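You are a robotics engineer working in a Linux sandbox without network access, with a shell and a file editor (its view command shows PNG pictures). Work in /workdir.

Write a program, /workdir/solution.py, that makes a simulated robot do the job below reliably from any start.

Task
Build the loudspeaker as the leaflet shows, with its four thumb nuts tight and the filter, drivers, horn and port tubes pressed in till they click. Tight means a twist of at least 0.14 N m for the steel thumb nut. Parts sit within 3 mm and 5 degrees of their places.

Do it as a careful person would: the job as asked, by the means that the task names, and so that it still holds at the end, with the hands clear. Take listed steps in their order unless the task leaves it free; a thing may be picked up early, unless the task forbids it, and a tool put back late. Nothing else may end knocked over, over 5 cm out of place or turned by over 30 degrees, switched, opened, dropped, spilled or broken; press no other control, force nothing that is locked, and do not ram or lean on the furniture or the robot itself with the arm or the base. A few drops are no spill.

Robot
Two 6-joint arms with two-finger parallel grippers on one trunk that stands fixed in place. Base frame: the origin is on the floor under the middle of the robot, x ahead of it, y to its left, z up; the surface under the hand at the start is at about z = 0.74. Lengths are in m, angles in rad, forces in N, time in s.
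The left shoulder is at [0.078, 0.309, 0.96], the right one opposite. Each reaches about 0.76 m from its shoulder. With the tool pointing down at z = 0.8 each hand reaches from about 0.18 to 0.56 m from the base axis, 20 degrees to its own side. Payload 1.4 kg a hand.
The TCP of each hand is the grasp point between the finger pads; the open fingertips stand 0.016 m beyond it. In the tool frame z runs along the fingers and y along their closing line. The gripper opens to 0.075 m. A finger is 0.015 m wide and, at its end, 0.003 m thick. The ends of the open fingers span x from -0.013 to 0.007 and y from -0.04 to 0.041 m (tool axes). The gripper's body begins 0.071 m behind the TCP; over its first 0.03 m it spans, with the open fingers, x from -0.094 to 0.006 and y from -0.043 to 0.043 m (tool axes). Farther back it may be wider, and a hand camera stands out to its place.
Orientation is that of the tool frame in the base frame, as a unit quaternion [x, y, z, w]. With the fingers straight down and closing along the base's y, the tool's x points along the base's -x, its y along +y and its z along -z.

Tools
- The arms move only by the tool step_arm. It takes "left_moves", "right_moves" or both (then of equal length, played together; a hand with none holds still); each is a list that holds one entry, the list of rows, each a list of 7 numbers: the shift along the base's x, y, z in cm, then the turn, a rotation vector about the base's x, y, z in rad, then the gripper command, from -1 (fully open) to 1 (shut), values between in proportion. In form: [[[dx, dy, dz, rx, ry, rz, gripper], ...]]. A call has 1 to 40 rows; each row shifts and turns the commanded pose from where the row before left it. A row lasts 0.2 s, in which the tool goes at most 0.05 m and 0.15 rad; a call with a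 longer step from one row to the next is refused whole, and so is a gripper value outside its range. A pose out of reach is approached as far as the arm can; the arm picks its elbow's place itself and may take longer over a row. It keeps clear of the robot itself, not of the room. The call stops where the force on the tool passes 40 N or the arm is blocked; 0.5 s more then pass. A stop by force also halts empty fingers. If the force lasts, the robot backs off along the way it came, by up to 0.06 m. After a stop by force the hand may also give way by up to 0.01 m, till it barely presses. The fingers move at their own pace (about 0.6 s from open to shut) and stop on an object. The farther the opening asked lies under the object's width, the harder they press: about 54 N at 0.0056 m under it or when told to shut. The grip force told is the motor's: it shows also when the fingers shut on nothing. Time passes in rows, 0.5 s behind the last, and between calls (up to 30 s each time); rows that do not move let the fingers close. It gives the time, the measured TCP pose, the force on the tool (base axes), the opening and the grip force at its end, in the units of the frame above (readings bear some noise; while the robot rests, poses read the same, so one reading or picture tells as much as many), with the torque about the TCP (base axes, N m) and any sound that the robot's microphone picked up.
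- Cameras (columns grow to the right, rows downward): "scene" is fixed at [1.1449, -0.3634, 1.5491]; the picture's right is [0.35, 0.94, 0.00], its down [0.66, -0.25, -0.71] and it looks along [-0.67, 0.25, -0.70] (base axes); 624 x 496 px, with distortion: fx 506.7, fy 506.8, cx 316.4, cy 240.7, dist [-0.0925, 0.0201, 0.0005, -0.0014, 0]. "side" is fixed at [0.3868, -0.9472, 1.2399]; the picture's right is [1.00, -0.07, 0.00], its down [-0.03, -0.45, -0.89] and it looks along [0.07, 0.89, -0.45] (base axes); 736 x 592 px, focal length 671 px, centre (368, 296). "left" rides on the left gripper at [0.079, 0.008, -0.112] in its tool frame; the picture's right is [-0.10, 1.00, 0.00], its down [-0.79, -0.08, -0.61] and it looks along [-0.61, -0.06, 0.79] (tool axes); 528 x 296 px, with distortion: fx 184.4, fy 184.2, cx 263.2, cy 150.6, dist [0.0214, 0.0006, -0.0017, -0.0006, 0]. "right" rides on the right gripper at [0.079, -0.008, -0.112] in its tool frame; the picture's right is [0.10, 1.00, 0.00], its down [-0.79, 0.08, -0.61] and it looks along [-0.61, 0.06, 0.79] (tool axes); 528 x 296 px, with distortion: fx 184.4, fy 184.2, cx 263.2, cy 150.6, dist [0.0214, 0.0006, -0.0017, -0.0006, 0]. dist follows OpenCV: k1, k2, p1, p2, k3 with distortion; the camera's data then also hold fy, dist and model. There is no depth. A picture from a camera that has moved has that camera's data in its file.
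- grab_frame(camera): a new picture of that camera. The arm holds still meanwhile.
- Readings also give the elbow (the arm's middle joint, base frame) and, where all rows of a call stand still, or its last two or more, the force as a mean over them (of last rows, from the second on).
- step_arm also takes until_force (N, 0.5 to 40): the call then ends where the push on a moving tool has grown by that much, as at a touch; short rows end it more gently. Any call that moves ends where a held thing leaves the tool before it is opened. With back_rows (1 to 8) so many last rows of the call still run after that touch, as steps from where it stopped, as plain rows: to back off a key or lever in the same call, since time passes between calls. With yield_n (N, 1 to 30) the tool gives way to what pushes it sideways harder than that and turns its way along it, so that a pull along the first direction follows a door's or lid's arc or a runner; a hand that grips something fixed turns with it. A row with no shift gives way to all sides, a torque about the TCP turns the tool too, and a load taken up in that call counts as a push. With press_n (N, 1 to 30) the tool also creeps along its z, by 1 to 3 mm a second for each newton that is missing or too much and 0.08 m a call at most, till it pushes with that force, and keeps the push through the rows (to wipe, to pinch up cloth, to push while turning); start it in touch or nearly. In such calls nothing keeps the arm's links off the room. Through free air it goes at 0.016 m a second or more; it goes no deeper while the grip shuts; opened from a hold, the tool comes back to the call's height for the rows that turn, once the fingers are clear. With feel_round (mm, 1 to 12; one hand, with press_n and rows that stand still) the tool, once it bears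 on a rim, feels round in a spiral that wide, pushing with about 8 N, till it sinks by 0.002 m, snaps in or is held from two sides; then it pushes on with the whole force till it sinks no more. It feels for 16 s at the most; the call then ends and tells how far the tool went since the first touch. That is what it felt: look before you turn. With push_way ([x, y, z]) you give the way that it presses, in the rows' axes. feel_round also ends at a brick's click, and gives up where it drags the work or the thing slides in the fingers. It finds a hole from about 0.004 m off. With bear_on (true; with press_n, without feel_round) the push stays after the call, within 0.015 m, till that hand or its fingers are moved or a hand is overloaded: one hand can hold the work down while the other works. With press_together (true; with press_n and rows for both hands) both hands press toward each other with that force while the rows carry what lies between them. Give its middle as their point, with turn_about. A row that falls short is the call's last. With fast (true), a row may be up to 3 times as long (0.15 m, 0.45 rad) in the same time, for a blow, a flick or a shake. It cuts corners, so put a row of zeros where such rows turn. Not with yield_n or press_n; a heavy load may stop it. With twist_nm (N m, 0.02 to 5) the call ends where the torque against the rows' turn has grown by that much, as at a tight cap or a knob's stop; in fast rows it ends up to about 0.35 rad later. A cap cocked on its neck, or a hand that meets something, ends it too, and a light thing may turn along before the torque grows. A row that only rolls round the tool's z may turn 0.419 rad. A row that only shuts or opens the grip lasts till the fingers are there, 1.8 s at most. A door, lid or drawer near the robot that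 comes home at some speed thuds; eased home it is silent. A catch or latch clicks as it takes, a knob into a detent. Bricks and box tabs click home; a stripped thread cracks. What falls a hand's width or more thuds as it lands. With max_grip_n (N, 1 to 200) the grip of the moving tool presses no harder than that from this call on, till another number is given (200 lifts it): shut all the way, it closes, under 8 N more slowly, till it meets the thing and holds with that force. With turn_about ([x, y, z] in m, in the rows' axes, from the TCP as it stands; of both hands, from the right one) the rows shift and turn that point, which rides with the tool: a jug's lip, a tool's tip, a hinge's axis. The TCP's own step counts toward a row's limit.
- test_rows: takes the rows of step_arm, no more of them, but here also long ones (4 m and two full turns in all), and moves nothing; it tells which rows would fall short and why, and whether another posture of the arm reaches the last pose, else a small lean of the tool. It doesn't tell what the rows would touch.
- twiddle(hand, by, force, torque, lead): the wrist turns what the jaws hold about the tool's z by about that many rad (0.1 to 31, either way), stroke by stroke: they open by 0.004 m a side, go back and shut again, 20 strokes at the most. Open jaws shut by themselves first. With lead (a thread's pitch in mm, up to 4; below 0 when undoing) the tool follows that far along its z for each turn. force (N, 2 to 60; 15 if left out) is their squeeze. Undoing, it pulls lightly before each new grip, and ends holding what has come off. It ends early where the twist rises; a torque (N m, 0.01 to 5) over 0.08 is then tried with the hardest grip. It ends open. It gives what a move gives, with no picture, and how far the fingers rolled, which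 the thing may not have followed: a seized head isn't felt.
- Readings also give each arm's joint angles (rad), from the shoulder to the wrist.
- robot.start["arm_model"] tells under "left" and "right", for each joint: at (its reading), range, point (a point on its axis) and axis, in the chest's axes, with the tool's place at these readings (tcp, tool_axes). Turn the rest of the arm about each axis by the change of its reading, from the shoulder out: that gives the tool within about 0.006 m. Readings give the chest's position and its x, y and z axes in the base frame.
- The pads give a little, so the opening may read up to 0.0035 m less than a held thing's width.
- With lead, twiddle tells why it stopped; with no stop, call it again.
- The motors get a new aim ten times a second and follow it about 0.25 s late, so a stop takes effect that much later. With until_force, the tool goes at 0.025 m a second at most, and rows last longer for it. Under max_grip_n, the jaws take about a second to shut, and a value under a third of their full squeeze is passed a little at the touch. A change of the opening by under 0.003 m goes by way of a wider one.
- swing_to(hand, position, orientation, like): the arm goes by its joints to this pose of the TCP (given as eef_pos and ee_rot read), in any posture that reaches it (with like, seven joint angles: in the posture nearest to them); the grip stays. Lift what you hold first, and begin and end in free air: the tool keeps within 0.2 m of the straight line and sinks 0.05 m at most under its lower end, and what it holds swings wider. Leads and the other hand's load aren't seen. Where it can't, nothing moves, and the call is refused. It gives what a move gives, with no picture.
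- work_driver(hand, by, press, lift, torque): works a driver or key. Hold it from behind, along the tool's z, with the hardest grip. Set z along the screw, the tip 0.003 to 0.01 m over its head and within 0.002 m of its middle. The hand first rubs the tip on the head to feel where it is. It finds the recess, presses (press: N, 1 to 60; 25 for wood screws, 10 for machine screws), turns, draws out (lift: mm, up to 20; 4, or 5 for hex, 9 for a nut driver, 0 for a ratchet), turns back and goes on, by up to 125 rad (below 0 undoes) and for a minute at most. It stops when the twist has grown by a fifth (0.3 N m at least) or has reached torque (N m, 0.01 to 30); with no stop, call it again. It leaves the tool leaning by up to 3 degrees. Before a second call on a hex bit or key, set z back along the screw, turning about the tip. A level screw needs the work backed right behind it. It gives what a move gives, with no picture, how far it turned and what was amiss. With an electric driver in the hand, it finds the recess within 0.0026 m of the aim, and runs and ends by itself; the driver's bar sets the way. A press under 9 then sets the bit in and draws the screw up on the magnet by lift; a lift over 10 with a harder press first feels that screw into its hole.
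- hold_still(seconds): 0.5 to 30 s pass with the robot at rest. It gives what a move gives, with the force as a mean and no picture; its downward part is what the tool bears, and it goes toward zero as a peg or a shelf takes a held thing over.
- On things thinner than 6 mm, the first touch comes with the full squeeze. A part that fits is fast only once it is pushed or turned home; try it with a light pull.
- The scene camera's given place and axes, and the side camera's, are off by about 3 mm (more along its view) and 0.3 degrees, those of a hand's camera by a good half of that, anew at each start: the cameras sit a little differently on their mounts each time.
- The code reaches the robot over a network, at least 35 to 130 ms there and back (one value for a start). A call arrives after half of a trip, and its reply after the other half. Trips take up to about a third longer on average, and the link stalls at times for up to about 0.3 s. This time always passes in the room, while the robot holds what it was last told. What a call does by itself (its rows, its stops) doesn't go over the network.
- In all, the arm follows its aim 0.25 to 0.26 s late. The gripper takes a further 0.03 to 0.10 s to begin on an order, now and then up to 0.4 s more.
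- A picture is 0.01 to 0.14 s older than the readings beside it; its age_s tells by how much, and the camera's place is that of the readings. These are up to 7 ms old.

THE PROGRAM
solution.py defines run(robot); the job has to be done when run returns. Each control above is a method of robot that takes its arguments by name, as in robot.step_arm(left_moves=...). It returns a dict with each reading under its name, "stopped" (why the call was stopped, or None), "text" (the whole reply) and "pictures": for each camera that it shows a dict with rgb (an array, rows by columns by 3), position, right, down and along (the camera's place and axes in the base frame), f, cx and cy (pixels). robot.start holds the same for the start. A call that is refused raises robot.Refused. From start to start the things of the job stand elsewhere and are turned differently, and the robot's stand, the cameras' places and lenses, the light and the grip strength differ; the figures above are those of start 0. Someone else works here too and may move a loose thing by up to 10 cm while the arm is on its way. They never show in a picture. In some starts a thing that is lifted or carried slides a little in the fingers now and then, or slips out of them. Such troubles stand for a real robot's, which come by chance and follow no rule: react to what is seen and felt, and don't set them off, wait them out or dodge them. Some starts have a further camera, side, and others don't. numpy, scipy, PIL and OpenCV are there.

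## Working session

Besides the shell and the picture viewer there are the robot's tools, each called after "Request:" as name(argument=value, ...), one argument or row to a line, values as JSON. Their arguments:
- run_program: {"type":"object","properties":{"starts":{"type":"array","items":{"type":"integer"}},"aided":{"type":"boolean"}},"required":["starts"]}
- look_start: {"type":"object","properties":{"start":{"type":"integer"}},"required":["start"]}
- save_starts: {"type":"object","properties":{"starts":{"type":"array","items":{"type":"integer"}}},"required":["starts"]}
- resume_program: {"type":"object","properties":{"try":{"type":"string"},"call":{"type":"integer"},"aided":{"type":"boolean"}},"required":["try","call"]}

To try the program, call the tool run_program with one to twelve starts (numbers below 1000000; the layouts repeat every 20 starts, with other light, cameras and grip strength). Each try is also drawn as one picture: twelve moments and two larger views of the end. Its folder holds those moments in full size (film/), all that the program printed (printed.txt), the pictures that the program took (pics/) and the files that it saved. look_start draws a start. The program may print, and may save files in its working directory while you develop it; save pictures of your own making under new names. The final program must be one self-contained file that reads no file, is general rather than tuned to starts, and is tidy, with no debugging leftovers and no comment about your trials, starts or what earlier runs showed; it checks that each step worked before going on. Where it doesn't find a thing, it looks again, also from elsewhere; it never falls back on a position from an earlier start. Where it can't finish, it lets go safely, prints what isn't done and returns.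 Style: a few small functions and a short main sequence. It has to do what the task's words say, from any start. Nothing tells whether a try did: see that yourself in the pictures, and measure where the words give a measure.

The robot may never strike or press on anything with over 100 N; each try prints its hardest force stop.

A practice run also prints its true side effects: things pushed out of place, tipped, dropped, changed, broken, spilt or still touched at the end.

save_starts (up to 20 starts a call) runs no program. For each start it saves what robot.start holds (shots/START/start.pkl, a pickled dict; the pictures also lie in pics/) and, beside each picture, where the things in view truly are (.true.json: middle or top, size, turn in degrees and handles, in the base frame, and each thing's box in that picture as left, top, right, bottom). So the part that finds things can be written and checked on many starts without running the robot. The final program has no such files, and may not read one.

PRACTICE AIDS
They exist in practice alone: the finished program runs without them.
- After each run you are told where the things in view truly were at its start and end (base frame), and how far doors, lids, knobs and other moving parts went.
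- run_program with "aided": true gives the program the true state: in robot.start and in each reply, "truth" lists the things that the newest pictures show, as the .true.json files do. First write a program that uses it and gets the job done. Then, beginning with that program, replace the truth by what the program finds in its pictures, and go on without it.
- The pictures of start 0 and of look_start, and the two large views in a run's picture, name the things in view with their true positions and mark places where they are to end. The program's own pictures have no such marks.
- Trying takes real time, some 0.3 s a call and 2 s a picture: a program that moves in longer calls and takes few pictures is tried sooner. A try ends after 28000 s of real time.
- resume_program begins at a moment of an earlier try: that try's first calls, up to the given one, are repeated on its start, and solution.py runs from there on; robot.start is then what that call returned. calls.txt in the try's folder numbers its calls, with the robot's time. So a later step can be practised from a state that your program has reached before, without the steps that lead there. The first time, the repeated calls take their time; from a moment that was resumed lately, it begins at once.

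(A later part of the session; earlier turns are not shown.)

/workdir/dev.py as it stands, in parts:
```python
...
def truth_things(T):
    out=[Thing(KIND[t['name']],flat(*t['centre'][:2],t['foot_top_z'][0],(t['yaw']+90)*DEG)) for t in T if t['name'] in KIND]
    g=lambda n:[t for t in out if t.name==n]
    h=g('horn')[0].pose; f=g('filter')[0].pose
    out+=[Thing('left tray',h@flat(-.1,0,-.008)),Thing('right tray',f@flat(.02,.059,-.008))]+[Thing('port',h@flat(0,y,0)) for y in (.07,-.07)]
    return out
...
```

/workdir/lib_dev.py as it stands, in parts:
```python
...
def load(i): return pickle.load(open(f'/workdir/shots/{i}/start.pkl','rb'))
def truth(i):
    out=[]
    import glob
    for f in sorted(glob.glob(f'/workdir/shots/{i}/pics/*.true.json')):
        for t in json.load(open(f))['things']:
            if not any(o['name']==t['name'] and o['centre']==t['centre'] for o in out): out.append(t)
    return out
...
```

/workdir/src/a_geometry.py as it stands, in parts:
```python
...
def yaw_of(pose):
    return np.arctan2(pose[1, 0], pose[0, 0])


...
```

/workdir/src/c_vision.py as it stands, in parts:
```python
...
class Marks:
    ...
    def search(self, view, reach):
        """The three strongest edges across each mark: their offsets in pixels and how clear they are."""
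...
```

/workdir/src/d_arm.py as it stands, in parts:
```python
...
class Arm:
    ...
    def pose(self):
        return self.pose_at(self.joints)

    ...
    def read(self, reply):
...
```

```bash
cd /workdir; cat dev.py tracing.py replay.py mock.py; cat solution.py; cat t.py
```

```text
"""development harness: loads src/*.py into one namespace, logs calls, checkpoints"""
import glob,os,pickle,sys,time,json,traceback
os.environ.setdefault('OMP_NUM_THREADS','1'); os.environ.setdefault('OPENBLAS_NUM_THREADS','1')
for _f in sorted(glob.glob('/workdir/src/*.py')): exec(compile(open(_f).read(),_f,'exec'))
cv2.setNumThreads(1)
np.set_printoptions(precision=1,suppress=True,linewidth=200)
from PIL import Image
KIND={'plywood speaker cabinet':'cabinet','plywood brace':'brace','felt pad':'pad','speaker baffle':'baffle','filter module':'filter','steel thumb nut':'nut','cone driver':'driver','treble horn':'horn'}
LOG=[None]
def log(*a):
    if LOG[0] is None: LOG[0]=open('log.txt','a')
    print(*a,file=LOG[0],flush=True)
def packed(r):
    r=dict(r); r['pictures']={c:dict(p,rgb=cv2.imencode('.jpg',p['rgb'],[cv2.IMWRITE_JPEG_QUALITY,98,cv2.IMWRITE_JPEG_SAMPLING_FACTOR,cv2.IMWRITE_JPEG_SAMPLING_FACTOR_444])[1]) for c,p in (r.get('pictures') or {}).items()}; return r
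def unpacked(c):
    for p in (c[2].get('pictures') or {}).values():
        if p['rgb'].ndim<3: p['rgb']=cv2.imdecode(p['rgb'],1)
    return c
class Spy:
    def __init__(s,robot,n=0):
        s.r=robot; s.start=robot.start; s.Refused=robot.Refused; s.n=n; s.truth=robot.start.get('truth'); s.f=open('calls.pkl','wb'); s.last=robot.start
        pickle.dump(('start',{},robot.start),s.f)
    def __getstate__(s): return {}
    def __getattr__(s,name):
        if name.startswith('_'): raise AttributeError(name)
        def call(**k):
            try: r=getattr(s.r,name)(**k)
            except s.Refused as e: log('REFUSED',name,e); raise
            s.n+=1; pickle.dump((name,k,packed(r)),s.f); s.f.flush()
            if r.get('truth'): s.truth=r['truth']
            if 'clock' in r:
                s.last=r
                extra=[l for l in r['text'].split('\n') if l.split(':')[0] not in r or not any(l.startswith(p) for p in ('left','right','clock','chest'))]
                extra=[l for l in extra if l.strip() and not l.startswith('truth')]
                opt={a:b for a,b in k.items() if 'moves' not in a}
                if extra or r['stopped'] or 'out of reach' in r['text']: log(f'  #{s.n} t={r["clock"]} {name} {opt} stopped={r["stopped"]} |',' | '.join(extra)[:600])
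            return r
        return call
def truth_things(T):
    out=[Thing(KIND[t['name']],flat(*t['centre'][:2],t['foot_top_z'][0],(t['yaw']+90)*DEG)) for t in T if t['name'] in KIND]
    g=lambda n:[t for t in out if t.name==n]
    h=g('horn')[0].pose; f=g('filter')[0].pose
    out+=[Thing('left tray',h@flat(-.1,0,-.008)),Thing('right tray',f@flat(.02,.059,-.008))]+[Thing('port',h@flat(0,y,0)) for y in (.07,-.07)]
    return out
def from_truth(b,T):
    for t in truth_things(T): b.put(t,spread(2 if 'tray' in t.name else .6,.2,.05,.5))
def overlay(view,k=3):
    im=cv2.resize(view.image.clip(0,255).astype(np.uint8),None,fx=k,fy=k,interpolation=cv2.INTER_CUBIC)
    for name,good in (('marks',(0,255,0)),('held_marks',(0,255,255))):
        m=getattr(view,name,None)
        if m is None: continue
        for p,t in zip(m.pixels,m.trust): cv2.circle(im,tuple(int(v) for v in ((p+.5)*k-.5)*16),14,good if t>.5 else (255,0,0),-1,cv2.LINE_AA,4)
    return im[::-1,::-1]
def show(spy,view,name=''):
    os.makedirs('ov',exist_ok=True); Image.fromarray(overlay(view,2)).save(f'ov/{spy.n:04d}{name}.jpg',quality=90)
def checkpoint(spy,state,name):
    pickle.dump((spy.n,state),open(f'ck_{name}.pkl','wb')); log(f'== checkpoint {name} at call {spy.n} t={spy.last.get("clock")}')
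def restore(robot,path):
    n,b=pickle.load(open(path,'rb')); spy=Spy(robot,n); b.left.robot=b.right.robot=spy; return spy,b
def mm(t): t=np.asarray(t); return np.r_[t[:3]*1000,t[3:]/DEG]
def calls(run):
    f=open(f'/workdir/runs/{run}/calls.pkl','rb'); out=[]
    while True:
        try: out.append(unpacked(pickle.load(f)))
        except EOFError: return out
"""wraps the program's functions so that they log against the truth"""
import dev
from dev import *
import functools
B=[None]
def f1(v): return '['+' '.join('%.1f'%x for x in v)+']'
def true_of(part,pose=None):
    """nearest true thing of that kind: pose, tilt"""
    spy=B[0].robot; pose=part.pose if pose is None else pose
    c=[(flat(*t['centre'][:2],t['foot_top_z'][0],(t['yaw']+90)*DEG),t['tilt']) for t in spy.truth or [] if KIND.get(t['name'])==part.name]
    return min(c,key=lambda p:size(p[0][:3,3]-pose[:3,3])) if c else (None,0)
def vs(part,seat,pose=None):
    """true offset of the part from its seat, in the cabinet"""
    p,tilt=true_of(part,pose); c=true_of(B[0].named('cabinet')[0])[0]
    if p is None or c is None: return 'T?'
    e=inverse(seat)@inverse(c)@p; per=360/KINDS[part.name].folds
    return 'T'+f1([*e[:3,3]*1e3,(yaw_of(e)/DEG+per/2)%per-per/2,tilt])
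def wrap(owner,name,after,before=None):
    fn=getattr(owner,name)
    @functools.wraps(fn)
    def w(*a,**k):
        s=before(*a,**k) if before else None
        r=fn(*a,**k)
        try: after(r,s,*a,**k)
        except Exception: log('TRACE',traceback.format_exc())
        return r
    setattr(owner,name,w)
SEAT=[np.eye(4)]
def st(a): return 'w%.1f F%s Mz%.2f'%(a.width*1e3,f1(a.force),a.moment[2])
def n(): return '#%d'%B[0].robot.n
def a_look(v,s,b,a,*r):
    pickle.dump(dict(n=b.robot.n,side=a.side,cam=v.pose,tool=a.pose,mount=a.camera,width=a.width,held=a.held and a.held.name,hold=a.hold,things=[(t.name,t.pose) for t in b.things],seat=SEAT[0]),open('looks.pkl','ab'))
    if v.match:
        log(' ',n(),'look',a.side[0],'%.2f/%d'%v.marks.match(),f1(mm(v.marks.moved[:6])),' '.join('%s %.2f/%d'%(t.name[:3],*m) for t,m in v.match.items() if m[1]>15 and (m[0]<.45 or t is getattr(b,'focus',None))))
    show(b.robot,v)
wrap(Bench,'look',a_look)
def a_held(m,s,b,a,v): log(' ',n(),'held %.2f/%d'%v.held_marks.match(),f1(mm(twist_to(s,a.hold))),'vs grasp',f1(mm(twist_to(a.grasped,a.hold))[[0,2,4]])); show(b.robot,v)
wrap(Bench,'look_at_held',a_held,lambda b,a,v:a.hold)
def b_take(b,p,plan): b.focus=p; log(n(),'t=%d TAKE'%b.robot.last['clock'],p.name,plan.arm.side,'worth %.2f lean %d'%(plan.worth,round(np.degrees(np.arccos(min(1,-plan.grip[2,2]))))),f1(p.pose[:3,3]*1e3))
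def a_take(r,s,b,p,plan): log(' ',n(),'taken',f1(mm(twist_to(inverse(plan.grip),plan.arm.hold))[[0,2,4]]),st(plan.arm),'tilt',true_of(p,plan.arm.pose@plan.arm.hold)[1])
wrap(dev,'take',a_take,b_take)
def a_line(r,s,b,a,seat,h): log(' ',n(),'lined',f1(offset(a,seat())*1e3),'cab',f1((inverse(SEAT[0])@inverse(b.named('cabinet')[0].pose)@a.pose@a.hold)[:3,3]*1e3),vs(a.held,SEAT[0],a.pose@a.hold))
wrap(dev,'line_up',a_line)
def a_circle(r,s,a,seat,rad,h,f,c=8): log('   ',n(),'r%.1f f%.1f'%(rad*1e3,f[1]),f1((inverse(SEAT[0])@inverse(B[0].named('cabinet')[0].pose)@a.pose@a.hold)[:3,3]*1e3),vs(a.held,SEAT[0],a.pose@a.hold),st(a))
wrap(dev,'circle',a_circle)
def a_sq(r,s,b,a): log(' ',n(),'squared',f1(mm(twist_to(s,a.hold))),st(a),'true-est',f1(mm(twist_to(a.pose@a.hold,true_of(a.held,a.pose@a.hold)[0]))[:3]),true_of(a.held,a.pose@a.hold)[1])
wrap(dev,'square_up',a_sq,lambda b,a:a.hold)
def b_in(b,plan,seat): SEAT[0]=seat; return plan.arm.held
def a_in(r,p,b,plan,seat):
    e=inverse(seat)@inverse(b.named('cabinet')[0].pose)@p.pose
    log(n(),'t=%d DONE'%b.robot.last['clock'],p.name,'seen',f1(e[:3,3]*1e3),vs(p,seat),'clicked' if plan.arm.clicked else '')
wrap(dev,'set_in',a_in,b_in)
def a_push(r,s,a,poses,f,point,**k):
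    if point is TIP:
        p=true_of(a.held,a.pose@a.hold)[0]; log('   ',n(),'stroke',f1(mm(twist_to(poses[-1],a.pose))),'stud',f1((inverse(SEAT[0])@inverse(B[0].named('cabinet')[0].pose)@poses[-1])[:3,:3]@TIP*0+(inverse(SEAT[0])@inverse(B[0].named('cabinet')[0].pose)@poses[-1]@np.r_[TIP,1])[:3]*1e3+(inverse(SEAT[0])@inverse(B[0].named('cabinet')[0].pose)@poses[-1])[:3,0]*[-3,-3,0]),st(a),'true z %.0f yaw %.0f'%(p[2,3]*1e3,yaw_of(p)/DEG) if p is not None else '')
wrap(Arm,'push',a_push)
def survey(b,a):
    k=1 if a.side=='left' else -1; b.use(a)
    for p,y,l in (((.42,.2*k,.93),-k*25,10),((.45,.33*k,.9),k*10,15),((.42,.1*k,.9),-k*60,10)):
        a.travel(grip_pose(p,y*DEG,l*DEG)); v=a.snap(); a.find_fingers(v); b.look(a,v)
def begin(robot):
    spy=Spy(robot); b=B[0]=Bench(spy); from_truth(b,robot.start['truth']); b.named('cabinet')[0].shape=cabinet_shape(); b.stand=raised(b.named('baffle')[0].pose,-.016)
    for a in b.arms: survey(b,a)
    return spy,b
def resume(robot,run,name):
    spy,b=restore(robot,f'/workdir/runs/{run}/ck_{name}.pkl'); b.robot=spy; B[0]=b; return spy,b
from dev import *
class Replay:
    Refused=RuntimeError
    def __init__(s,run): s.C=calls(run); s.start=s.C[0][2]; s.n=0; s.truth=s.start.get('truth')
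    def __getattr__(s,name):
        def call(**k):
            s.n+=1; n,kk,r=s.C[s.n]; assert n==name,(n,name,s.n); return r
        return call
def surveyed(s,seed=0):
    r=Replay(f'017_start{s}'); b=Bench(r); T=truth_things(r.truth); rng=np.random.default_rng(s+seed)
    cab=Thing('cabinet',nudged([t for t in T if t.name=='cabinet'][0].pose,rng.normal(size=6)*spread(4,0,0,.3)),cabinet_shape()); b.put(cab,spread(5,.2,.05,.6))
    for a in b.arms: b.park(a)
    r.grab_frame(); V=[]
    for a in b.arms:
        k=np.sign(a.pivots[0,1])
        for x,y,z,yaw,lean in ((.38,.15,.96,-20,22),(.42,.33,.95,-5,28),(.48,.40,.92,-15,30),(.5,.25,.92,20,28),(.38,.33,.9,0,12)):
            a.travel(grip_pose((x,-.075+y*k,z),yaw*k*DEG,lean*DEG)); v=a.snap(); a.find_fingers(v); b.look(a,v); v.cab=cab.pose; V.append(v)
        b.park(a)
    return b,V,T
"""kinematic stand-in: follows rows exactly, blank pictures; reports least clearance along paths"""
import sys,os
from tracing import *
from lib_dev import load,truth
class Mock:
    Refused=ValueError
    def __init__(s,k):
        s.start=load(k); s.start['truth']=truth(k); s.state={a:b for a,b in s.start.items() if a not in('pictures','truth','arm_model')}; s.state['text']=''
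        s.arms={h:Arm(s,h,Belief()) for h in('left','right')}; s.worst={}
        for a in s.arms.values(): a.errors[:]=0; a.cmd=a.chain(a.joints)[0]
    def grab_frame(s,camera):
        p=dict(s.start['pictures'][camera]); p['rgb']=p['rgb']*0+100; return {'pictures':{camera:p},'text':''}
    def step_arm(s,left_moves=None,right_moves=None,**k):
        for h,m in(('left',left_moves),('right',right_moves)):
            if not m: continue
            a=s.arms[h]; me=getattr(B[0],h); assert len(m[0])<=40
            for r in m[0]:
                a.cmd=nudged(a.cmd,np.r_[np.array(r[:3])/100,r[3:6]]); a.joints,ok=a.approach(a.cmd,a.joints,.3); s.low=min(getattr(s,'low',9),a.joints[2]); s.state['clock']+=.2
                w=(1-r[6])/2*OPEN; w=max(w,KINDS[B[0].focus.name].width*MM) if w==0 else w
                if size(r[:3])>.4 or size(r[3:6])>.06:
                    g=B[0].room(me.pose_at(a.joints),w,getattr(B[0],'focus',None))
                    if g<-.001: s.worst[B[0].robot.n+1]=min(g,s.worst.get(B[0].robot.n+1,0))
            q=a.joints-me.slack-me.strain; P=a.chain(q)[0]; s.state['clock']+=.6
            s.state[h+'_moment']=[0,0,.3 if B[0].robot.n%70>55 else 0]
            s.state.update({h+'_joint angles':np.insert(q,2,0),h+'_eef_pos':P[:3,3],h+'_ee_rot':Rotation.from_matrix(P[:3,:3]).as_quat(),h+'_gripper_width':w})
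        return dict(s.state,stopped=None)
os.makedirs('/tmp/mock',exist_ok=True); os.chdir('/tmp/mock')
if os.path.exists('log.txt'): os.remove('log.txt')
Bench.look=lambda b,a,v=None:None; Bench.look_at_held=lambda *a:0; Arm.find_fingers=lambda *a:0
for k in map(int,sys.argv[1:]):
    m=Mock(k); spy,b=begin(m)
    for name,seat in LEAFLET:
        m.worst={}
        try: dev.fit_part(b,name,seat)
        except Trouble as e: print(k,name,e); traceback.print_exc(limit=-4); break
        if m.worst: print(k,name,{a:round(v*1e3) for a,v in m.worst.items()})
    print(k,'calls',spy.n,'clock',m.state['clock'],'least elbow',m.low)
import sys,os; sys.path.insert(0,'/workdir')
from tracing import *
def run(robot):
    spy=Spy(robot); b=Bench(spy)
    for a in b.arms: b.park(a)
    spy.grab_frame(camera='scene')
    for a in b.arms:
        k=np.sign(a.pivots[0,1])
        for x,y,z,yaw,lean in ((.38,.15,.96,-20,22),(.42,.33,.95,-5,28),(.48,.40,.92,-15,30),(.5,.25,.92,20,28),(.38,.33,.9,0,12)):
            a.travel(grip_pose((x,-.075+y*k,z),yaw*k*DEG,lean*DEG)); a.snap()
        b.park(a)
from dev import *
from scipy.optimize import minimize
from lib_dev import save,grid,lab
def view(d):
    v=View.__new__(View); v.image=d[0].astype(np.float32); v.focal,v.centre,v.dist,v.pose,v.clear=d[1:]; return v
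def cham(a,b,h,c):
    s=Shape(); s.rect(a-c,b-c,h); s.rect(a-c,b-c,0); s.box((c-a,c-b,0),(a-c,b-c,h))
    s.box((-a,c-b,c),(a,b-c,h-c)); s.box((c-a,-b,c),(a-c,b,h-c))
    for k in (1,-1):
        for z in (c,h-c):
            s.line((k*a,c-b,z),(k*a,b-c,z)); s.line((c-a,k*b,z),(a-c,k*b,z))
    return s
name=sys.argv[1]
S=pickle.load(open(f'/tmp/{name}.pkl','rb'))
S=[(r,n,view(d),p) for r,n,d,p in S]
S=S[::3] if name=='pad' else S
D=np.diag(np.r_[spread(.2,.2,.03,.03),spread(1,.3,.1,1)]**2)
def cost(x,show=False):
    sh=cham(*x); tot=0; ims=[]; E=[]
    for r,n,v,p in S:
        w=copy(v); t=Thing(name,p,sh); fit(w,[t],D,(2.5,))
        m=Marks(w,[t]); o,c=m.search(w,2); tot+=(m.weight@(c*np.exp(-.5*(o/.6)**2)).max(1))/m.weight.sum(); E.append(mm(twist_to(p,t.pose)))
        if show and len(ims)<8:
            c=m.pixels.mean(0).astype(int); raw=cv2.resize(v.image.astype(np.uint8),None,fx=3,fy=3,interpolation=cv2.INTER_CUBIC)
            for q in m.pixels[::2]: cv2.circle(raw,tuple(int(x) for x in ((q+.5)*3-.5)*16),12,(255,0,0),-1,cv2.LINE_AA,4)
            x0=np.clip(c[0]*3-195,0,528*3-390); y0=np.clip(c[1]*3-230,0,296*3-460); ims.append(np.ascontiguousarray(raw[y0:y0+460,x0:x0+390][::-1,::-1]))
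    if show: save(name,grid(ims,4)); print(np.median(E,0),np.std(E,0))
    return -tot/len(S)
x0=np.array([25,50,16,3.5] if name=='pad' else [30,18,25,1.2])
r=minimize(cost,x0,method='Nelder-Mead',options=dict(maxfev=90,initial_simplex=np.vstack([x0,x0+np.eye(4)*.6]),xatol=.05,fatol=.001))
print(name,np.round(r.x,2).tolist(),r.fun,cost(x0)); cost(r.x,True)
```

View /workdir/start0/pics/000_scene.png

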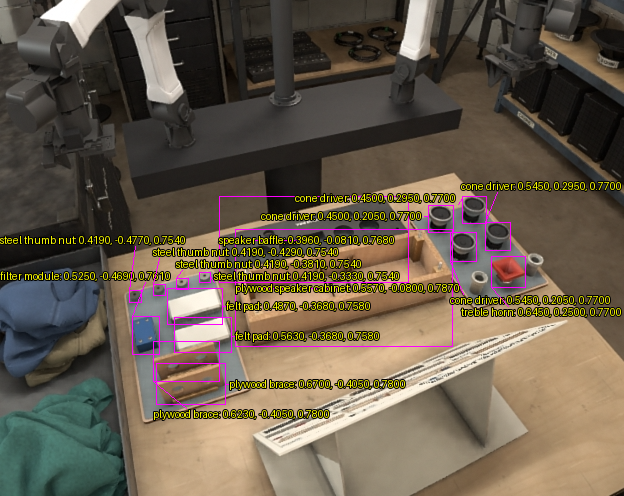

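```bash
cd /workdir; cat runs/*/log.txt | grep -o "stopped=[^|]*|.*" | sed 's/[0-9.]\+/N/g' | sort | uniq -c | sort -rn | cut -c1-330 | head -20; cat lib_dev.py | head -40; df -h /workdir | tail -1; du -sh runs
python3 - <<'E'
from dev import *
from lib_dev import load,truth
np.set_printoptions(precision=3)
for k in range(20):
    s=load(k); T=truth_things(truth(k)); g=lambda n:[t for t in T if t.name==n][0]
    print(k,np.round(s['pictures']['scene']['position'],2),*[f"{n[:3]} {g(n).pose[0,3]:.3f} {g(n).pose[1,3]:.3f} {yaw_of(g(n).pose)/DEG:.0f}" for n in('cabinet','baffle','filter','horn')],np.round(s['arm_model']['right']['point'][0],3))
E
```

```text
    169 stopped=None | stops so far: N, the hardest at N N
     36 stopped=None | heard: snap
     19 stopped=None | stops so far: N
      8 stopped=stopped in row N (right hand): the force on the tool passed its limit at N N (the readings are from after the stop); the commanded pose is now the measured one | stops so far: N, the hardest at N N | stopped in row N (right hand): the force on the tool passed its limit at N N (the readings are from after the stop
      7 stopped=stopped in row N (right hand): the held thing left the tool; the commanded pose is now the measured one | stopped in row N (right hand): the held thing left the tool; the commanded pose is now the measured one
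      5 stopped=None | heard: thud, thud, thud, thud
      3 stopped=stopped in row N (left hand): the held thing left the tool; the commanded pose is now the measured one | stopped in row N (left hand): the held thing left the tool; the commanded pose is now the measured one
      2 stopped=stopped in row N (left hand): the held thing left the tool; the commanded pose is now the measured one | stops so far: N, the hardest at N N | stopped in row N (left hand): the held thing left the tool; the commanded pose is now the measured one
      2 stopped=stopped in row N (left hand): the force on the tool passed its limit at N N (the readings are from after the stop); the commanded pose is now the measured one | stops so far: N, the hardest at N N | stopped in row N (left hand): the force on the tool passed its limit at N N (the readings are from after the stop);
      2 stopped=None | heard: thud, thud, thud, thud | stops so far: N, the hardest at N N
      2 stopped=None | 
      1 stopped=stopped in row N (right hand): the arm was blocked; the commanded pose is now the measured one | stops so far: N | stopped in row N (right hand): the arm was blocked; the commanded pose is now the measured one
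      1 stopped=stopped in row N (right hand): the arm was blocked (hand on something outside); the commanded pose is now the measured one | stops so far: N | stopped in row N (right hand): the arm was blocked (hand on something outside); the commanded pose is now the measured one
      1 stopped=stopped in row N (left hand): the arm was blocked (hand on something outside); the commanded pose is now the measured one | stops so far: N | stopped in row N (left hand): the arm was blocked (hand on something outside); the commanded pose is now the measured one
      1 stopped=None | the right tool went since the first touch: [N, N, -N]
      1 stopped=None | the right tool went since the first touch: [N, -N, N]
      1 stopped=None | heard: thud, thud, thud | stops so far: N, the hardest at N N
import pickle, json, numpy as np, cv2
from PIL import Image
def load(i): return pickle.load(open(f'/workdir/shots/{i}/start.pkl','rb'))
def truth(i):
    out=[]
    import glob
    for f in sorted(glob.glob(f'/workdir/shots/{i}/pics/*.true.json')):
        for t in json.load(open(f))['things']:
            if not any(o['name']==t['name'] and o['centre']==t['centre'] for o in out): out.append(t)
    return out
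def up(img,k): return cv2.resize(img,None,fx=k,fy=k,interpolation=cv2.INTER_CUBIC)
def save(n,img): Image.fromarray(img).save(f'/workdir/v/{n}.png')
def pics(run):
    L=pickle.load(open(f'/workdir/runs/{run}/log.pkl','rb'))
    return L[0][2],[(k['camera'],r['pictures'][k['camera']],r['state']) for n,k,r in L if n=='grab_frame']
def grid(ims,cols):
    ims=list(ims)
    H=max(i.shape[0] for i in ims); W=max(i.shape[1] for i in ims)
    ims=[np.pad(i,((0,H-i.shape[0]),(0,W-i.shape[1]),(0,0))) for i in ims]
    while len(ims)%cols: ims.append(ims[0]*0)
    return np.vstack([np.hstack(ims[j:j+cols]) for j in range(0,len(ims),cols)])
def lab(im,t):
    im=im.copy(); cv2.putText(im,str(t),(4,16),0,0.55,(255,255,0),1); return im
def Kmat(p): return np.array([[p['f'],0,p['cx']],[0,p.get('fy',p['f']),p['cy']],[0,0,1]])
def undist(p):
    return cv2.undistort(p['rgb'],Kmat(p),np.array(p['dist'],float)) if 'dist' in p else p['rgb']
def ray(p,uv):
    uv=np.atleast_2d(np.array(uv,float))
    n=cv2.undistortPoints(uv[:,None],Kmat(p),np.array(p.get('dist',[0]*5),float))[:,0]
    return n[:,:1]*p['right']+n[:,1:]*p['down']+p['along']
def proj(p,X):
    R=np.array([p['right'],p['down'],p['along']]); c=(np.atleast_2d(X)-p['position'])@R.T
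    x,y=c[:,0]/c[:,2],c[:,1]/c[:,2]; k1,k2,p1,p2,k3=p.get('dist',[0]*5); r=x*x+y*y; g=1+k1*r+k2*r*r
    return np.c_[p['f']*(x*g+2*p1*x*y+p2*(r+2*x*x))+p['cx'],p.get('fy',p['f'])*(y*g+p1*(r+2*y*y)+2*p2*x*y)+p['cy']]
def tri(obs):
    A=np.zeros((3,3)); b=np.zeros(3)
    for p,uv in obs:
        d=ray(p,uv)[0]; d/=np.linalg.norm(d); M=np.eye(3)-np.outer(d,d); A+=M; b+=M@p['position']
    return np.linalg.solve(A,b)
def onz(p,uv,z):
/dev/vda        252G  2.9G   79G   4% /
1.3G	runs
0 [ 1.14 -0.36  1.55] cab 0.557 -0.080 -4 baf 0.396 -0.081 -1 fil 0.525 -0.469 0 hor 0.645 0.250 0 [ 0.06  -0.3   -0.041]
1 [ 0.17 -1.04  1.71] cab 0.545 -0.083 0 baf 0.389 -0.074 -1 fil 0.525 -0.469 0 hor 0.667 0.242 0 [ 0.06  -0.3   -0.041]
2 [ 0.12 -0.71  1.51] cab 0.543 -0.075 -4 baf 0.383 -0.080 0 fil 0.525 -0.469 0 hor 0.645 0.250 0 [ 0.06  -0.3   -0.041]
3 [ 0.01 -0.87  1.85] cab 0.544 -0.078 -3 baf 0.383 -0.080 0 fil 0.525 -0.469 0 hor 0.642 0.246 1 [ 0.06  -0.3   -0.041]
4 [ 0.43 -0.8   1.49] cab 0.559 -0.070 5 baf 0.384 -0.089 1 fil 0.525 -0.469 0 hor 0.645 0.250 0 [ 0.06  -0.3   -0.041]
5 [-0.08 -0.58  1.98] cab 0.543 -0.070 -3 baf 0.379 -0.093 0 fil 0.525 -0.469 0 hor 0.634 0.246 0 [ 0.06  -0.3   -0.041]
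6 [ 0.25 -1.03  1.74] cab 0.553 -0.068 -1 baf 0.384 -0.078 -2 fil 0.525 -0.469 0 hor 0.645 0.250 0 [ 0.06  -0.3   -0.041]
7 [ 0.4  -0.72  1.62] cab 0.541 -0.073 0 baf 0.383 -0.080 0 fil 0.524 -0.474 1 hor 0.653 0.245 -1 [ 0.06  -0.3   -0.041]
8 [ 0.32 -0.68  1.65] cab 0.542 -0.073 0 baf 0.390 -0.077 1 fil 0.525 -0.469 0 hor 0.645 0.250 0 [ 0.06  -0.3   -0.041]
9 [ 0.36 -0.84  1.45] cab 0.550 -0.080 0 baf 0.383 -0.080 0 fil 0.525 -0.469 0 hor 0.645 0.250 0 [ 0.06  -0.3   -0.041]
10 [ 0.67 -0.71  1.6 ] cab 0.562 -0.083 8 baf 0.383 -0.080 0 fil 0.520 -0.468 -1 hor 0.660 0.245 3 [ 0.06  -0.3   -0.041]
11 [-0.01 -0.69  1.96] cab 0.554 -0.075 -5 baf 0.380 -0.078 1 fil 0.525 -0.469 0 hor 0.645 0.250 0 [ 0.06  -0.3   -0.041]
12 [0.4  0.59 1.67] cab 0.547 -0.082 3 baf 0.383 -0.080 0 fil 0.525 -0.469 0 hor 0.653 0.238 0 [ 0.06  -0.3   -0.041]
13 [ 0.01 -0.66  1.98] cab 0.536 -0.074 -2 baf 0.383 -0.080 0 fil 0.525 -0.469 0 hor 0.645 0.250 0 [ 0.06  -0.3   -0.041]
14 [ 0.32 -0.77  1.5 ] cab 0.546 -0.076 -5 baf 0.380 -0.090 -1 fil 0.525 -0.469 0 hor 0.645 0.250 0 [ 0.06  -0.3   -0.041]
15 [0.14 1.29 2.  ] cab 0.556 -0.077 7 baf 0.383 -0.080 0 fil 0.525 -0.469 0 hor 0.645 0.250 0 [ 0.06  -0.3   -0.041]
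16 [ 0.07 -1.    1.74] cab 0.550 -0.082 1 baf 0.387 -0.085 0 fil 0.525 -0.469 0 hor 0.635 0.241 0 [ 0.06  -0.3   -0.041]
17 [ 0.43 -0.77  1.56] cab 0.553 -0.076 -2 baf 0.381 -0.076 0 fil 0.525 -0.469 0 hor 0.645 0.250 0 [ 0.06  -0.3   -0.041]
18 [ 0.34 -0.87  1.41] cab 0.559 -0.083 -7 baf 0.383 -0.080 0 fil 0.525 -0.469 0 hor 0.645 0.250 0 [ 0.06  -0.3   -0.041]
19 [ 0.39 -0.86  1.39] cab 0.563 -0.069 -5 baf 0.383 -0.080 0 fil 0.525 -0.469 0 hor 0.645 0.250 0 [ 0.06  -0.3   -0.041]
```

```bash
cd /workdir; python3 - <<'E'
import glob,re,collections
R=collections.defaultdict(list)
for f in sorted(glob.glob('runs/01[1-6]*/log.txt')):
    L=open(f).read().split('\n'); name=None
    for i,l in enumerate(L):
        m=re.search(r'TAKE (\w+)',l)
        if m: name=m.group(1)
        if 'heard: snap' in l:
            m=re.search(r' r([\d.]+) f([\d.]+) (\[.*?\]) (T\[.*?\])?',L[i+1]); R[name].append((m.group(1),m.group(2)) if m else L[i+1][:40])
for k,v in R.items(): print(k,v)
E
ls runs | tail -30 | tr '\n' ' '; grep -n -A40 "TAKE nut" runs/016_start20/log.txt | head -70 | cut -c1-220
```

```text
filter [('0.7', '4.0'), ('0.7', '4.0'), ('0.7', '8.0'), ('0.7', '4.0'), ('0.7', '4.0'), ('0.7', '4.0'), ('0.7', '4.0'), ('0.7', '4.0'), ('0.7', '4.0'), ('0.7', '12.0'), ('0.7', '4.0'), ('0.7', '4.0'), ('0.7', '4.0'), ('0.7', '4.0'), ('0.7', '4.0')]
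driver [('0.7', '4.0'), ('0.7', '4.0'), ('0.7', '4.0'), ('0.5', '0.5'), ('0.7', '4.0'), ('0.7', '4.0'), ('0.7', '4.0'), ('0.7', '4.0'), ('0.7', '4.0'), ('0.7', '4.0')]
horn [('0.7', '4.0'), ('0.7', '4.0'), ('0.7', '4.0')]
port [('0.5', '0.5'), ('0.7', '4.0'), ('0.7', '4.0'), ('0.7', '4.0'), ('0.7', '4.0'), ('0.7', '4.0')]
012_start12 012_start18 012_start19 012_start3 012_start8 013_start11 014_start11 015_start11 016_start20 016_start22 016_start24 016_start26 016_start28 016_start29 016_start30 016_start31 016_start33 016_start35 016_start37 016_start39 017_start40 017_start41 017_start42 017_start43 017_start44 017_start45 017_start46 017_start47 017_start48 017_start49 136:#185 t=302 TAKE nut right worth 0.99 lean 12 [419.4 -332.7 748.1]
137-  #187 look r 0.77/551 [-2.4 0.6 -1.2 -0.2 -0.2 -1.1] nut 0.69/41
138-  #189 look r 0.81/496 [0.5 0.2 -0.5 0.1 -0.2 -0.4] nut 0.82/43
139-  #191 taken [0.4 0.3 -0.1] w20.8 F[0.8 0.4 -1.4] Mz-0.01 tilt 0
140-  #193 look r 0.82/294 [-0.8 -3.3 0.3 -0.2 0.0 -0.7] 
141-  #193 held 0.69/25 [-0.1 0.1 0.0 0.0 -0.1 -0.0] vs grasp [-0.1 0.0 -0.1]
142-  #195 look r 0.83/289 [0.0 -0.7 0.8 -0.1 -0.1 -0.2] 
143-  #195 held 0.70/25 [0.0 -0.0 0.1 0.0 0.1 -0.0] vs grasp [-0.0 0.1 0.0]
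144-  #195 lined [-0.9 0.6 12.1] cab [-0.4 -1.0 12.1] T[0.7 -2.6 12.0 -5.0 0.0]
145-    #196 r0.5 f0.5 [-0.9 1.1 6.7] T[-0.4 -0.7 6.0 -4.0 0.0] w20.8 F[0.2 -0.8 0.5] Mz0.03
146-    #197 r0.5 f0.5 [-1.4 1.2 6.5] T[-0.4 -0.7 6.0 -4.0 0.0] w20.8 F[-4.7 -0.1 0.5] Mz0.05
147-    #198 r2.0 f1.5 [-1.1 1.3 6.2] T[-0.4 -0.7 6.0 -4.0 0.0] w20.8 F[4.9 -0.5 1.2] Mz0.05
148-    #199 stroke [-1.3 2.6 0.6 0.4 0.8 0.5] stud [-0.0 0.1 9.0] w20.8 F[-3.4 -0.9 0.2] Mz0.01 true z 832 yaw -83
149-    #203 stroke [-0.6 3.3 -0.1 1.1 0.4 0.2] stud [-0.8 -0.1 7.0] w20.6 F[-11.1 -0.3 0.5] Mz0.07 true z 832 yaw 97
150-    #207 stroke [-0.5 4.8 0.0 1.3 0.8 0.7] stud [-0.9 -0.1 5.0] w20.7 F[-4.8 1.2 0.5] Mz0.03 true z 831 yaw -82
151-    #211 stroke [-0.5 4.9 0.3 1.2 0.4 0.7] stud [-0.9 -0.1 4.5] w20.8 F[-3.9 1.7 0.0] Mz0.03 true z 831 yaw 99
152-    #215 stroke [-0.4 5.2 -0.7 1.4 0.6 0.5] stud [-1.0 -0.1 4.5] w21.0 F[-0.4 1.9 -0.2] Mz-0.02 true z 830 yaw -80
153-    #219 stroke [-0.5 4.1 -0.3 1.3 0.7 0.4] stud [-0.9 -0.1 4.5] w20.6 F[-4.7 1.6 0.1] Mz0.02 true z 830 yaw 101
154-    #223 stroke [-0.6 5.2 0.2 1.3 0.3 0.4] stud [-0.9 -0.1 4.5] w20.8 F[-3.1 0.6 0.7] Mz0.03 true z 829 yaw -78
155-    #227 stroke [-0.6 4.4 -0.3 1.5 0.8 0.2] stud [-0.9 -0.1 4.5] w20.9 F[-4.1 1.0 -0.7] Mz0.05 true z 829 yaw 103
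156-    #231 stroke [-0.2 4.2 0.2 1.2 0.1 0.3] stud [-0.8 -0.1 4.5] w20.5 F[7.4 1.5 2.0] Mz0.03 true z 828 yaw -76
157-    #235 stroke [-0.6 4.6 -0.9 1.3 0.3 0.3] stud [-0.6 -0.1 4.5] w20.6 F[2.2 2.0 0.7] Mz0.03 true z 828 yaw 106
158-    #239 stroke [-0.7 4.8 -0.5 1.6 0.8 0.2] stud [-0.8 -0.1 4.5] w20.7 F[-3.1 1.5 1.0] Mz0.01 true z 827 yaw -72
159-    #243 stroke [-0.5 4.7 -0.4 1.5 0.8 0.3] stud [-0.9 -0.1 4.5] w20.5 F[-6.3 0.0 0.3] Mz0.05 true z 827 yaw 109
160-    #247 stroke [-0.8 2.8 -0.3 0.4 0.8 2.6] stud [-0.9 -0.1 4.5] w20.9 F[-7.4 -0.6 -0.9] Mz0.38 true z 827 yaw 46
161-  #248 t=510.2 step_arm {'max_grip_n': 200} stopped=None | 
162-FAIL 6    arm.grip(0.037)
163-    ~~~~~~~~^^^^^^^
164-  File "/workdir/src/d_arm.py", line 231, in grip
165-    self.play([self.aim], free=False, max_grip_n=squeeze)
166-    ~~~~~~~~~^^^^^^^^^^^^^^^^^^^^^^^^^^^^^^^^^^^^^^^^^^^^
167-  File "/workdir/src/d_arm.py", line 168, in play
168-    raise Trouble(f"the {self.side} arm was stopped: {reply['stopped'] or 'out of reach'}")
169-dev.Trouble: the right arm was stopped: out of reach
170-
171-   moved cabinet [560.8 -83.4 739.7] [557.0 -80.0 740.0] 0
172-   moved nut [419.2 -429.0 748.2] [423.0 -428.0 748.0] 0
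173-   moved nut [419.3 -476.7 748.4] [424.0 -475.0 748.0] 0
174-== checkpoint 7 at call 251 t=513.1
175:#251 t=513 TAKE nut right worth 0.99 lean 12 [498.1 -255.8 827.0]
176-  #253 look r 0.79/882 [-0.4 -1.0 1.7 -0.3 -0.3 0.0] rig 0.41/110 nut 0.83/41
177-  #255 look r 0.78/698 [-1.0 -0.3 0.2 -0.2 0.0 -0.1] nut 0.82/43
178-  #259 taken [-0.2 1.8 0.0] w20.3 F[-3.7 0.7 -8.1] Mz-0.13 tilt 1
179-  #260 t=528.2 step_arm {} stopped=None | heard: thud, thud, thud, thud
180-  #261 look r 0.22/313 [-0.2 -0.1 0.0 -0.0 -0.0 -0.2] cab 0.22/313
181-  #261 held 0.57/25 [1.1 0.1 1.8 -0.0 11.3 0.0] vs grasp [0.0 0.0 0.0]
182-  #263 t=531.2 step_arm {} stopped=stopped in row 2 (right hand): the force on the tool passed its limit at 44 N (the readings are from after the stop); the commanded pose is now the measured one | stops so far: 1, t
183-FAIL 7 ], **options)
184-    ~~~~~~~~~^^^^^^^^^^^^^^^^^^^^^^^^^^^^^
185-  File "/workdir/src/d_arm.py", line 168, in play
186-    raise Trouble(f"the {self.side} arm was stopped: {reply['stopped'] or 'out of reach'}")
187-dev.Trouble: the right arm was stopped: stopped in row 2 (right hand): the force on the tool passed its limit at 44 N (the readings are from after the stop); the commanded pose is now the measured one
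188-
189-  #264 t=532.5 step_arm {'max_grip_n': 200} stopped=None | stops so far: 1, the hardest at 44 N
190-  #265 t=534.4 step_arm {} stopped=None | stops so far: 1, the hardest at 44 N
191-   moved cabinet [557.3 -81.2 740.2] [490.0 68.0 740.0] 2
192-   moved driver [450.2 204.9 748.1] [594.0 421.0 0.0] 180
193-   moved driver [450.4 294.9 747.9] [594.0 421.0 0.0] 180
194-   moved driver [545.1 204.9 747.9] [594.0 421.0 0.0] 180
195-   moved driver [545.3 294.9 748.0] [594.0 421.0 0.0] 180
196-   moved horn [645.1 249.8 748.0] [708.0 510.0 -8.0] 77
197-   moved nut [362.8 -63.9 834.5] [361.0 -66.0 837.0] 2
198-== checkpoint 8 at call 266 t=534.4
199:#266 t=534 TAKE nut left worth 0.99 lean 12 [361.0 -66.0 837.0]
200-  #267 t=539.5 step_arm {} stopped=None | stops so far: 1, the hardest at 44 N
201-  #268 t=544.4 step_arm {} stopped=None | stops so far: 1, the hardest at 44 N
202-  #269 look l 0.78/382 [-7.5 -1.5 -8.9 0.7 -1.2 0.1] rig 0.06/15 nut 0.79/41
203-  #270 t=546.2 step_arm {} stopped=None | stops so far: 1, the hardest at 44 N
204-  #271 look l 0.76/380 [-0.7 -0.1 -1.1 -0.1 -0.5 0.0] nut 0.82/42
205-  #272 t=547.5 step_arm {} stopped=None | stops so far: 1, the hardest at 44 N
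```

```bash
cd /workdir; grep -A150 "TAKE driver" runs/011_start0/log.txt | grep -v "look" | cut -c1-200 | head -60
```

```text
#616 t=1762 TAKE driver right worth 0.87 lean 37 [450.3 205.0 748.0]
  #624 taken [0.2 -0.3 0.0] w52.8 F[1.4 2.0 -1.4] Mz0.01 tilt 2
  #626 held 0.75/106 [0.7 0.1 -0.1 -0.0 0.0 0.0] vs grasp [0.7 -0.1 0.0]
  #628 held 0.76/107 [-0.2 0.1 0.2 -0.0 -0.3 0.0] vs grasp [0.5 0.1 -0.2]
  #631 lined [1.4 -1.3 41.3] cab [1.7 -0.9 41.3] T[1.9 -2.1 41.0 -0.0 1.0]
    #632 r0.5 f0.5 [-1.7 1.2 34.0] T[-1.2 -0.3 33.0 -0.0 1.0] w52.8 F[0.1 -0.6 0.0] Mz0.00
    #633 r0.5 f0.5 [-2.1 1.7 27.9] T[-2.2 -0.3 27.0 -0.0 1.0] w52.8 F[0.3 0.2 0.1] Mz0.02
    #634 r0.5 f0.5 [-2.6 2.1 22.4] T[-2.2 -0.3 21.0 -0.0 1.0] w52.8 F[5.1 1.3 -0.8] Mz0.01
    #635 r0.5 f0.5 [-1.7 1.8 17.2] T[-1.2 -0.3 17.0 -0.0 1.0] w52.8 F[0.3 -0.2 1.5] Mz-0.01
    #636 r0.5 f0.5 [-0.9 1.1 12.3] T[-1.2 -0.3 12.0 -0.0 0.0] w52.8 F[3.8 0.0 0.1] Mz0.01
    #637 r0.5 f0.5 [-0.1 1.6 6.9] T[-0.2 -1.2 6.0 -0.0 0.0] w52.8 F[4.3 0.6 -0.4] Mz0.03
    #638 r0.5 f0.5 [-0.4 1.0 2.7] T[-0.2 -1.2 2.0 -0.0 1.0] w52.8 F[-1.9 -0.1 -0.8] Mz0.01
  #639 t=1793.0 step_arm {} stopped=None | heard: snap
    #639 r0.7 f4.0 [-0.2 -0.9 -0.8] T[-0.2 -1.2 0.0 -0.0 0.0] w52.8 F[-8.0 -0.9 2.3] Mz-0.09
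    #640 r0.0 f0.0 [0.3 0.6 0.0] T[-0.2 -1.2 0.0 -0.0 0.0] w52.8 F[-3.8 -1.2 -1.6] Mz-0.09
#643 t=1796 DONE driver seen [-0.0 -0.2 0.6] T[-0.2 -1.2 0.0 -0.0 0.0] clicked
== checkpoint 11 at call 643 t=1796.5
#643 t=1796 TAKE driver left worth 0.99 lean 12 [545.2 204.8 748.0]
  #650 taken [-0.9 -1.2 -0.0] w52.3 F[1.1 0.8 -1.9] Mz0.03 tilt 1
  #653 lined [-0.4 0.3 25.5] cab [-179.8 194.0 -17.8] T[-180.2 193.7 -18.0 3.0 0.0]
#657 t=1818 TAKE driver right worth 0.97 lean 18 [400.8 -1.0 748.2]
  #664 taken [-0.4 0.1 -0.0] w52.1 F[-1.1 -0.1 -1.9] Mz0.01 tilt 1
  #666 held 0.82/112 [0.3 0.2 -0.7 -0.1 -0.1 0.0] vs grasp [0.3 -0.7 -0.1]
  #668 held 0.83/112 [-0.0 0.1 0.0 -0.1 0.0 0.0] vs grasp [0.2 -0.7 -0.1]
  #671 lined [-0.9 -0.4 38.1] cab [-0.7 -0.6 38.1] T[-1.5 -1.1 37.0 0.0 1.0]
    #672 r0.5 f0.5 [-0.9 -0.9 27.6] T[-0.5 -1.1 26.0 1.0 1.0] w52.1 F[1.0 -0.1 -0.7] Mz-0.03
    #673 r0.5 f0.5 [0.2 -0.4 19.6] T[0.5 -1.0 19.0 1.0 1.0] w52.1 F[-0.1 0.4 0.0] Mz0.03
    #674 r0.5 f0.5 [0.9 0.3 11.0] T[1.5 -0.9 9.0 0.0 0.0] w52.1 F[12.0 3.3 0.3] Mz0.00
    #675 r0.5 f0.5 [0.4 -1.5 2.7] T[0.6 -2.0 2.0 0.0 0.0] w52.1 F[-5.6 -1.4 -2.2] Mz-0.06
  #676 t=1847.1 step_arm {} stopped=None | heard: snap
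    #676 r0.7 f4.0 [-0.3 -0.6 0.5] T[0.5 -1.0 0.0 0.0 0.0] w52.1 F[1.0 1.0 3.2] Mz-0.01
    #677 r0.0 f0.0 [0.1 -0.8 0.5] T[0.5 -1.0 0.0 0.0 0.0] w52.1 F[-0.4 -0.4 -1.2] Mz-0.04
#680 t=1850 DONE driver seen [-0.0 0.0 1.2] T[0.5 -1.0 0.0 0.0 0.0] clicked
== checkpoint 12 at call 680 t=1850.6
#680 t=1850 TAKE driver left worth 0.87 lean 37 [450.4 294.8 747.9]
  #687 taken [0.7 -1.4 0.2] w52.9 F[-1.0 0.0 -2.1] Mz-0.01 tilt 2
  #689 held 0.79/104 [-0.0 0.3 -0.2 0.1 0.3 -0.1] vs grasp [-0.0 -0.2 0.3]
  #691 held 0.81/104 [0.1 0.1 -0.1 -0.0 0.1 0.0] vs grasp [0.0 -0.2 0.4]
  #694 lined [-0.5 -0.6 38.6] cab [-0.7 -0.2 38.6] T[-0.2 -1.8 38.0 -0.0 0.0]
    #695 r0.5 f0.5 [0.8 0.3 31.4] T[0.8 -1.7 30.0 -0.0 0.0] w52.9 F[-1.8 0.6 -0.5] Mz-0.01
    #696 r0.5 f0.5 [-0.6 0.5 22.5] T[0.7 -0.7 22.0 -0.0 0.0] w52.9 F[-0.7 0.1 -1.4] Mz0.02
    #697 r0.5 f0.5 [-0.6 2.2 14.7] T[-0.4 0.2 14.0 -0.0 0.0] w52.9 F[-7.5 4.5 -0.8] Mz0.03
    #698 r0.5 f0.5 [-1.5 0.4 8.0] T[-0.3 -0.8 7.0 -0.0 0.0] w52.9 F[-9.7 5.6 -2.8] Mz-0.04
    #699 r0.5 f0.5 [-0.7 0.0 2.2] T[0.7 -0.7 1.0 -0.0 0.0] w52.9 F[-5.0 2.9 -1.1] Mz0.02
  #700 t=1878.7 step_arm {} stopped=None | heard: snap
    #700 r0.7 f4.0 [-1.2 0.7 0.7] T[-0.2 -1.8 0.0 -0.0 0.0] w52.9 F[0.3 -0.3 2.8] Mz-0.03
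    #701 r0.0 f0.0 [-1.0 0.1 0.4] T[-0.2 -1.8 0.0 -0.0 0.0] w52.9 F[-7.5 4.6 -4.9] Mz0.02
#704 t=1882 DONE driver seen [-0.4 -0.0 0.5] T[-0.2 -1.8 0.0 -0.0 0.0] clicked
== checkpoint 13 at call 704 t=1882.9
#704 t=1882 TAKE driver left worth 0.90 lean 31 [545.2 294.8 747.9]
  #710 taken [0.9 0.2 0.2] w52.7 F[-1.1 -0.1 -1.6] Mz0.02 tilt 2
  #712 held 0.85/108 [0.1 0.7 -0.3 -0.2 0.2 0.1] vs grasp [0.1 -0.3 0.2]
  #714 held 0.83/109 [-0.1 -0.0 0.1 0.0 -0.0 -0.0] vs grasp [-0.0 -0.1 0.2]
  #717 lined [0.7 0.3 38.1] cab [0.8 -0.2 38.1] T[0.3 0.4 37.0 1.0 1.0]
    #718 r0.5 f0.5 [-2.1 -0.2 30.3] T[-1.7 0.3 29.0 1.0 1.0] w52.7 F[0.3 0.3 -0.1] Mz0.00
    #719 r0.5 f0.5 [-2.2 -1.6 23.1] T[-2.6 -0.8 22.0 1.0 1.0] w52.7 F[5.2 -2.6 1.4] Mz0.02
    #720 r0.5 f0.5 [-2.3 -2.0 15.1] T[-2.6 -0.8 15.0 1.0 1.0] w52.7 F[-3.9 1.8 -1.0] Mz-0.02
    #721 r0.5 f0.5 [-0.8 -0.8 5.4] T[-0.6 -0.6 5.0 1.0 1.0] w52.7 F[-13.0 6.0 -2.4] Mz0.03
  #722 t=1906.2 step_arm {} stopped=None | heard: snap
    #722 r0.5 f0.5 [-0.0 -1.5 0.5] T[-0.6 -1.6 0.0 1.0 0.0] w52.7 F[0.7 -0.1 -0.2] Mz-0.01
```

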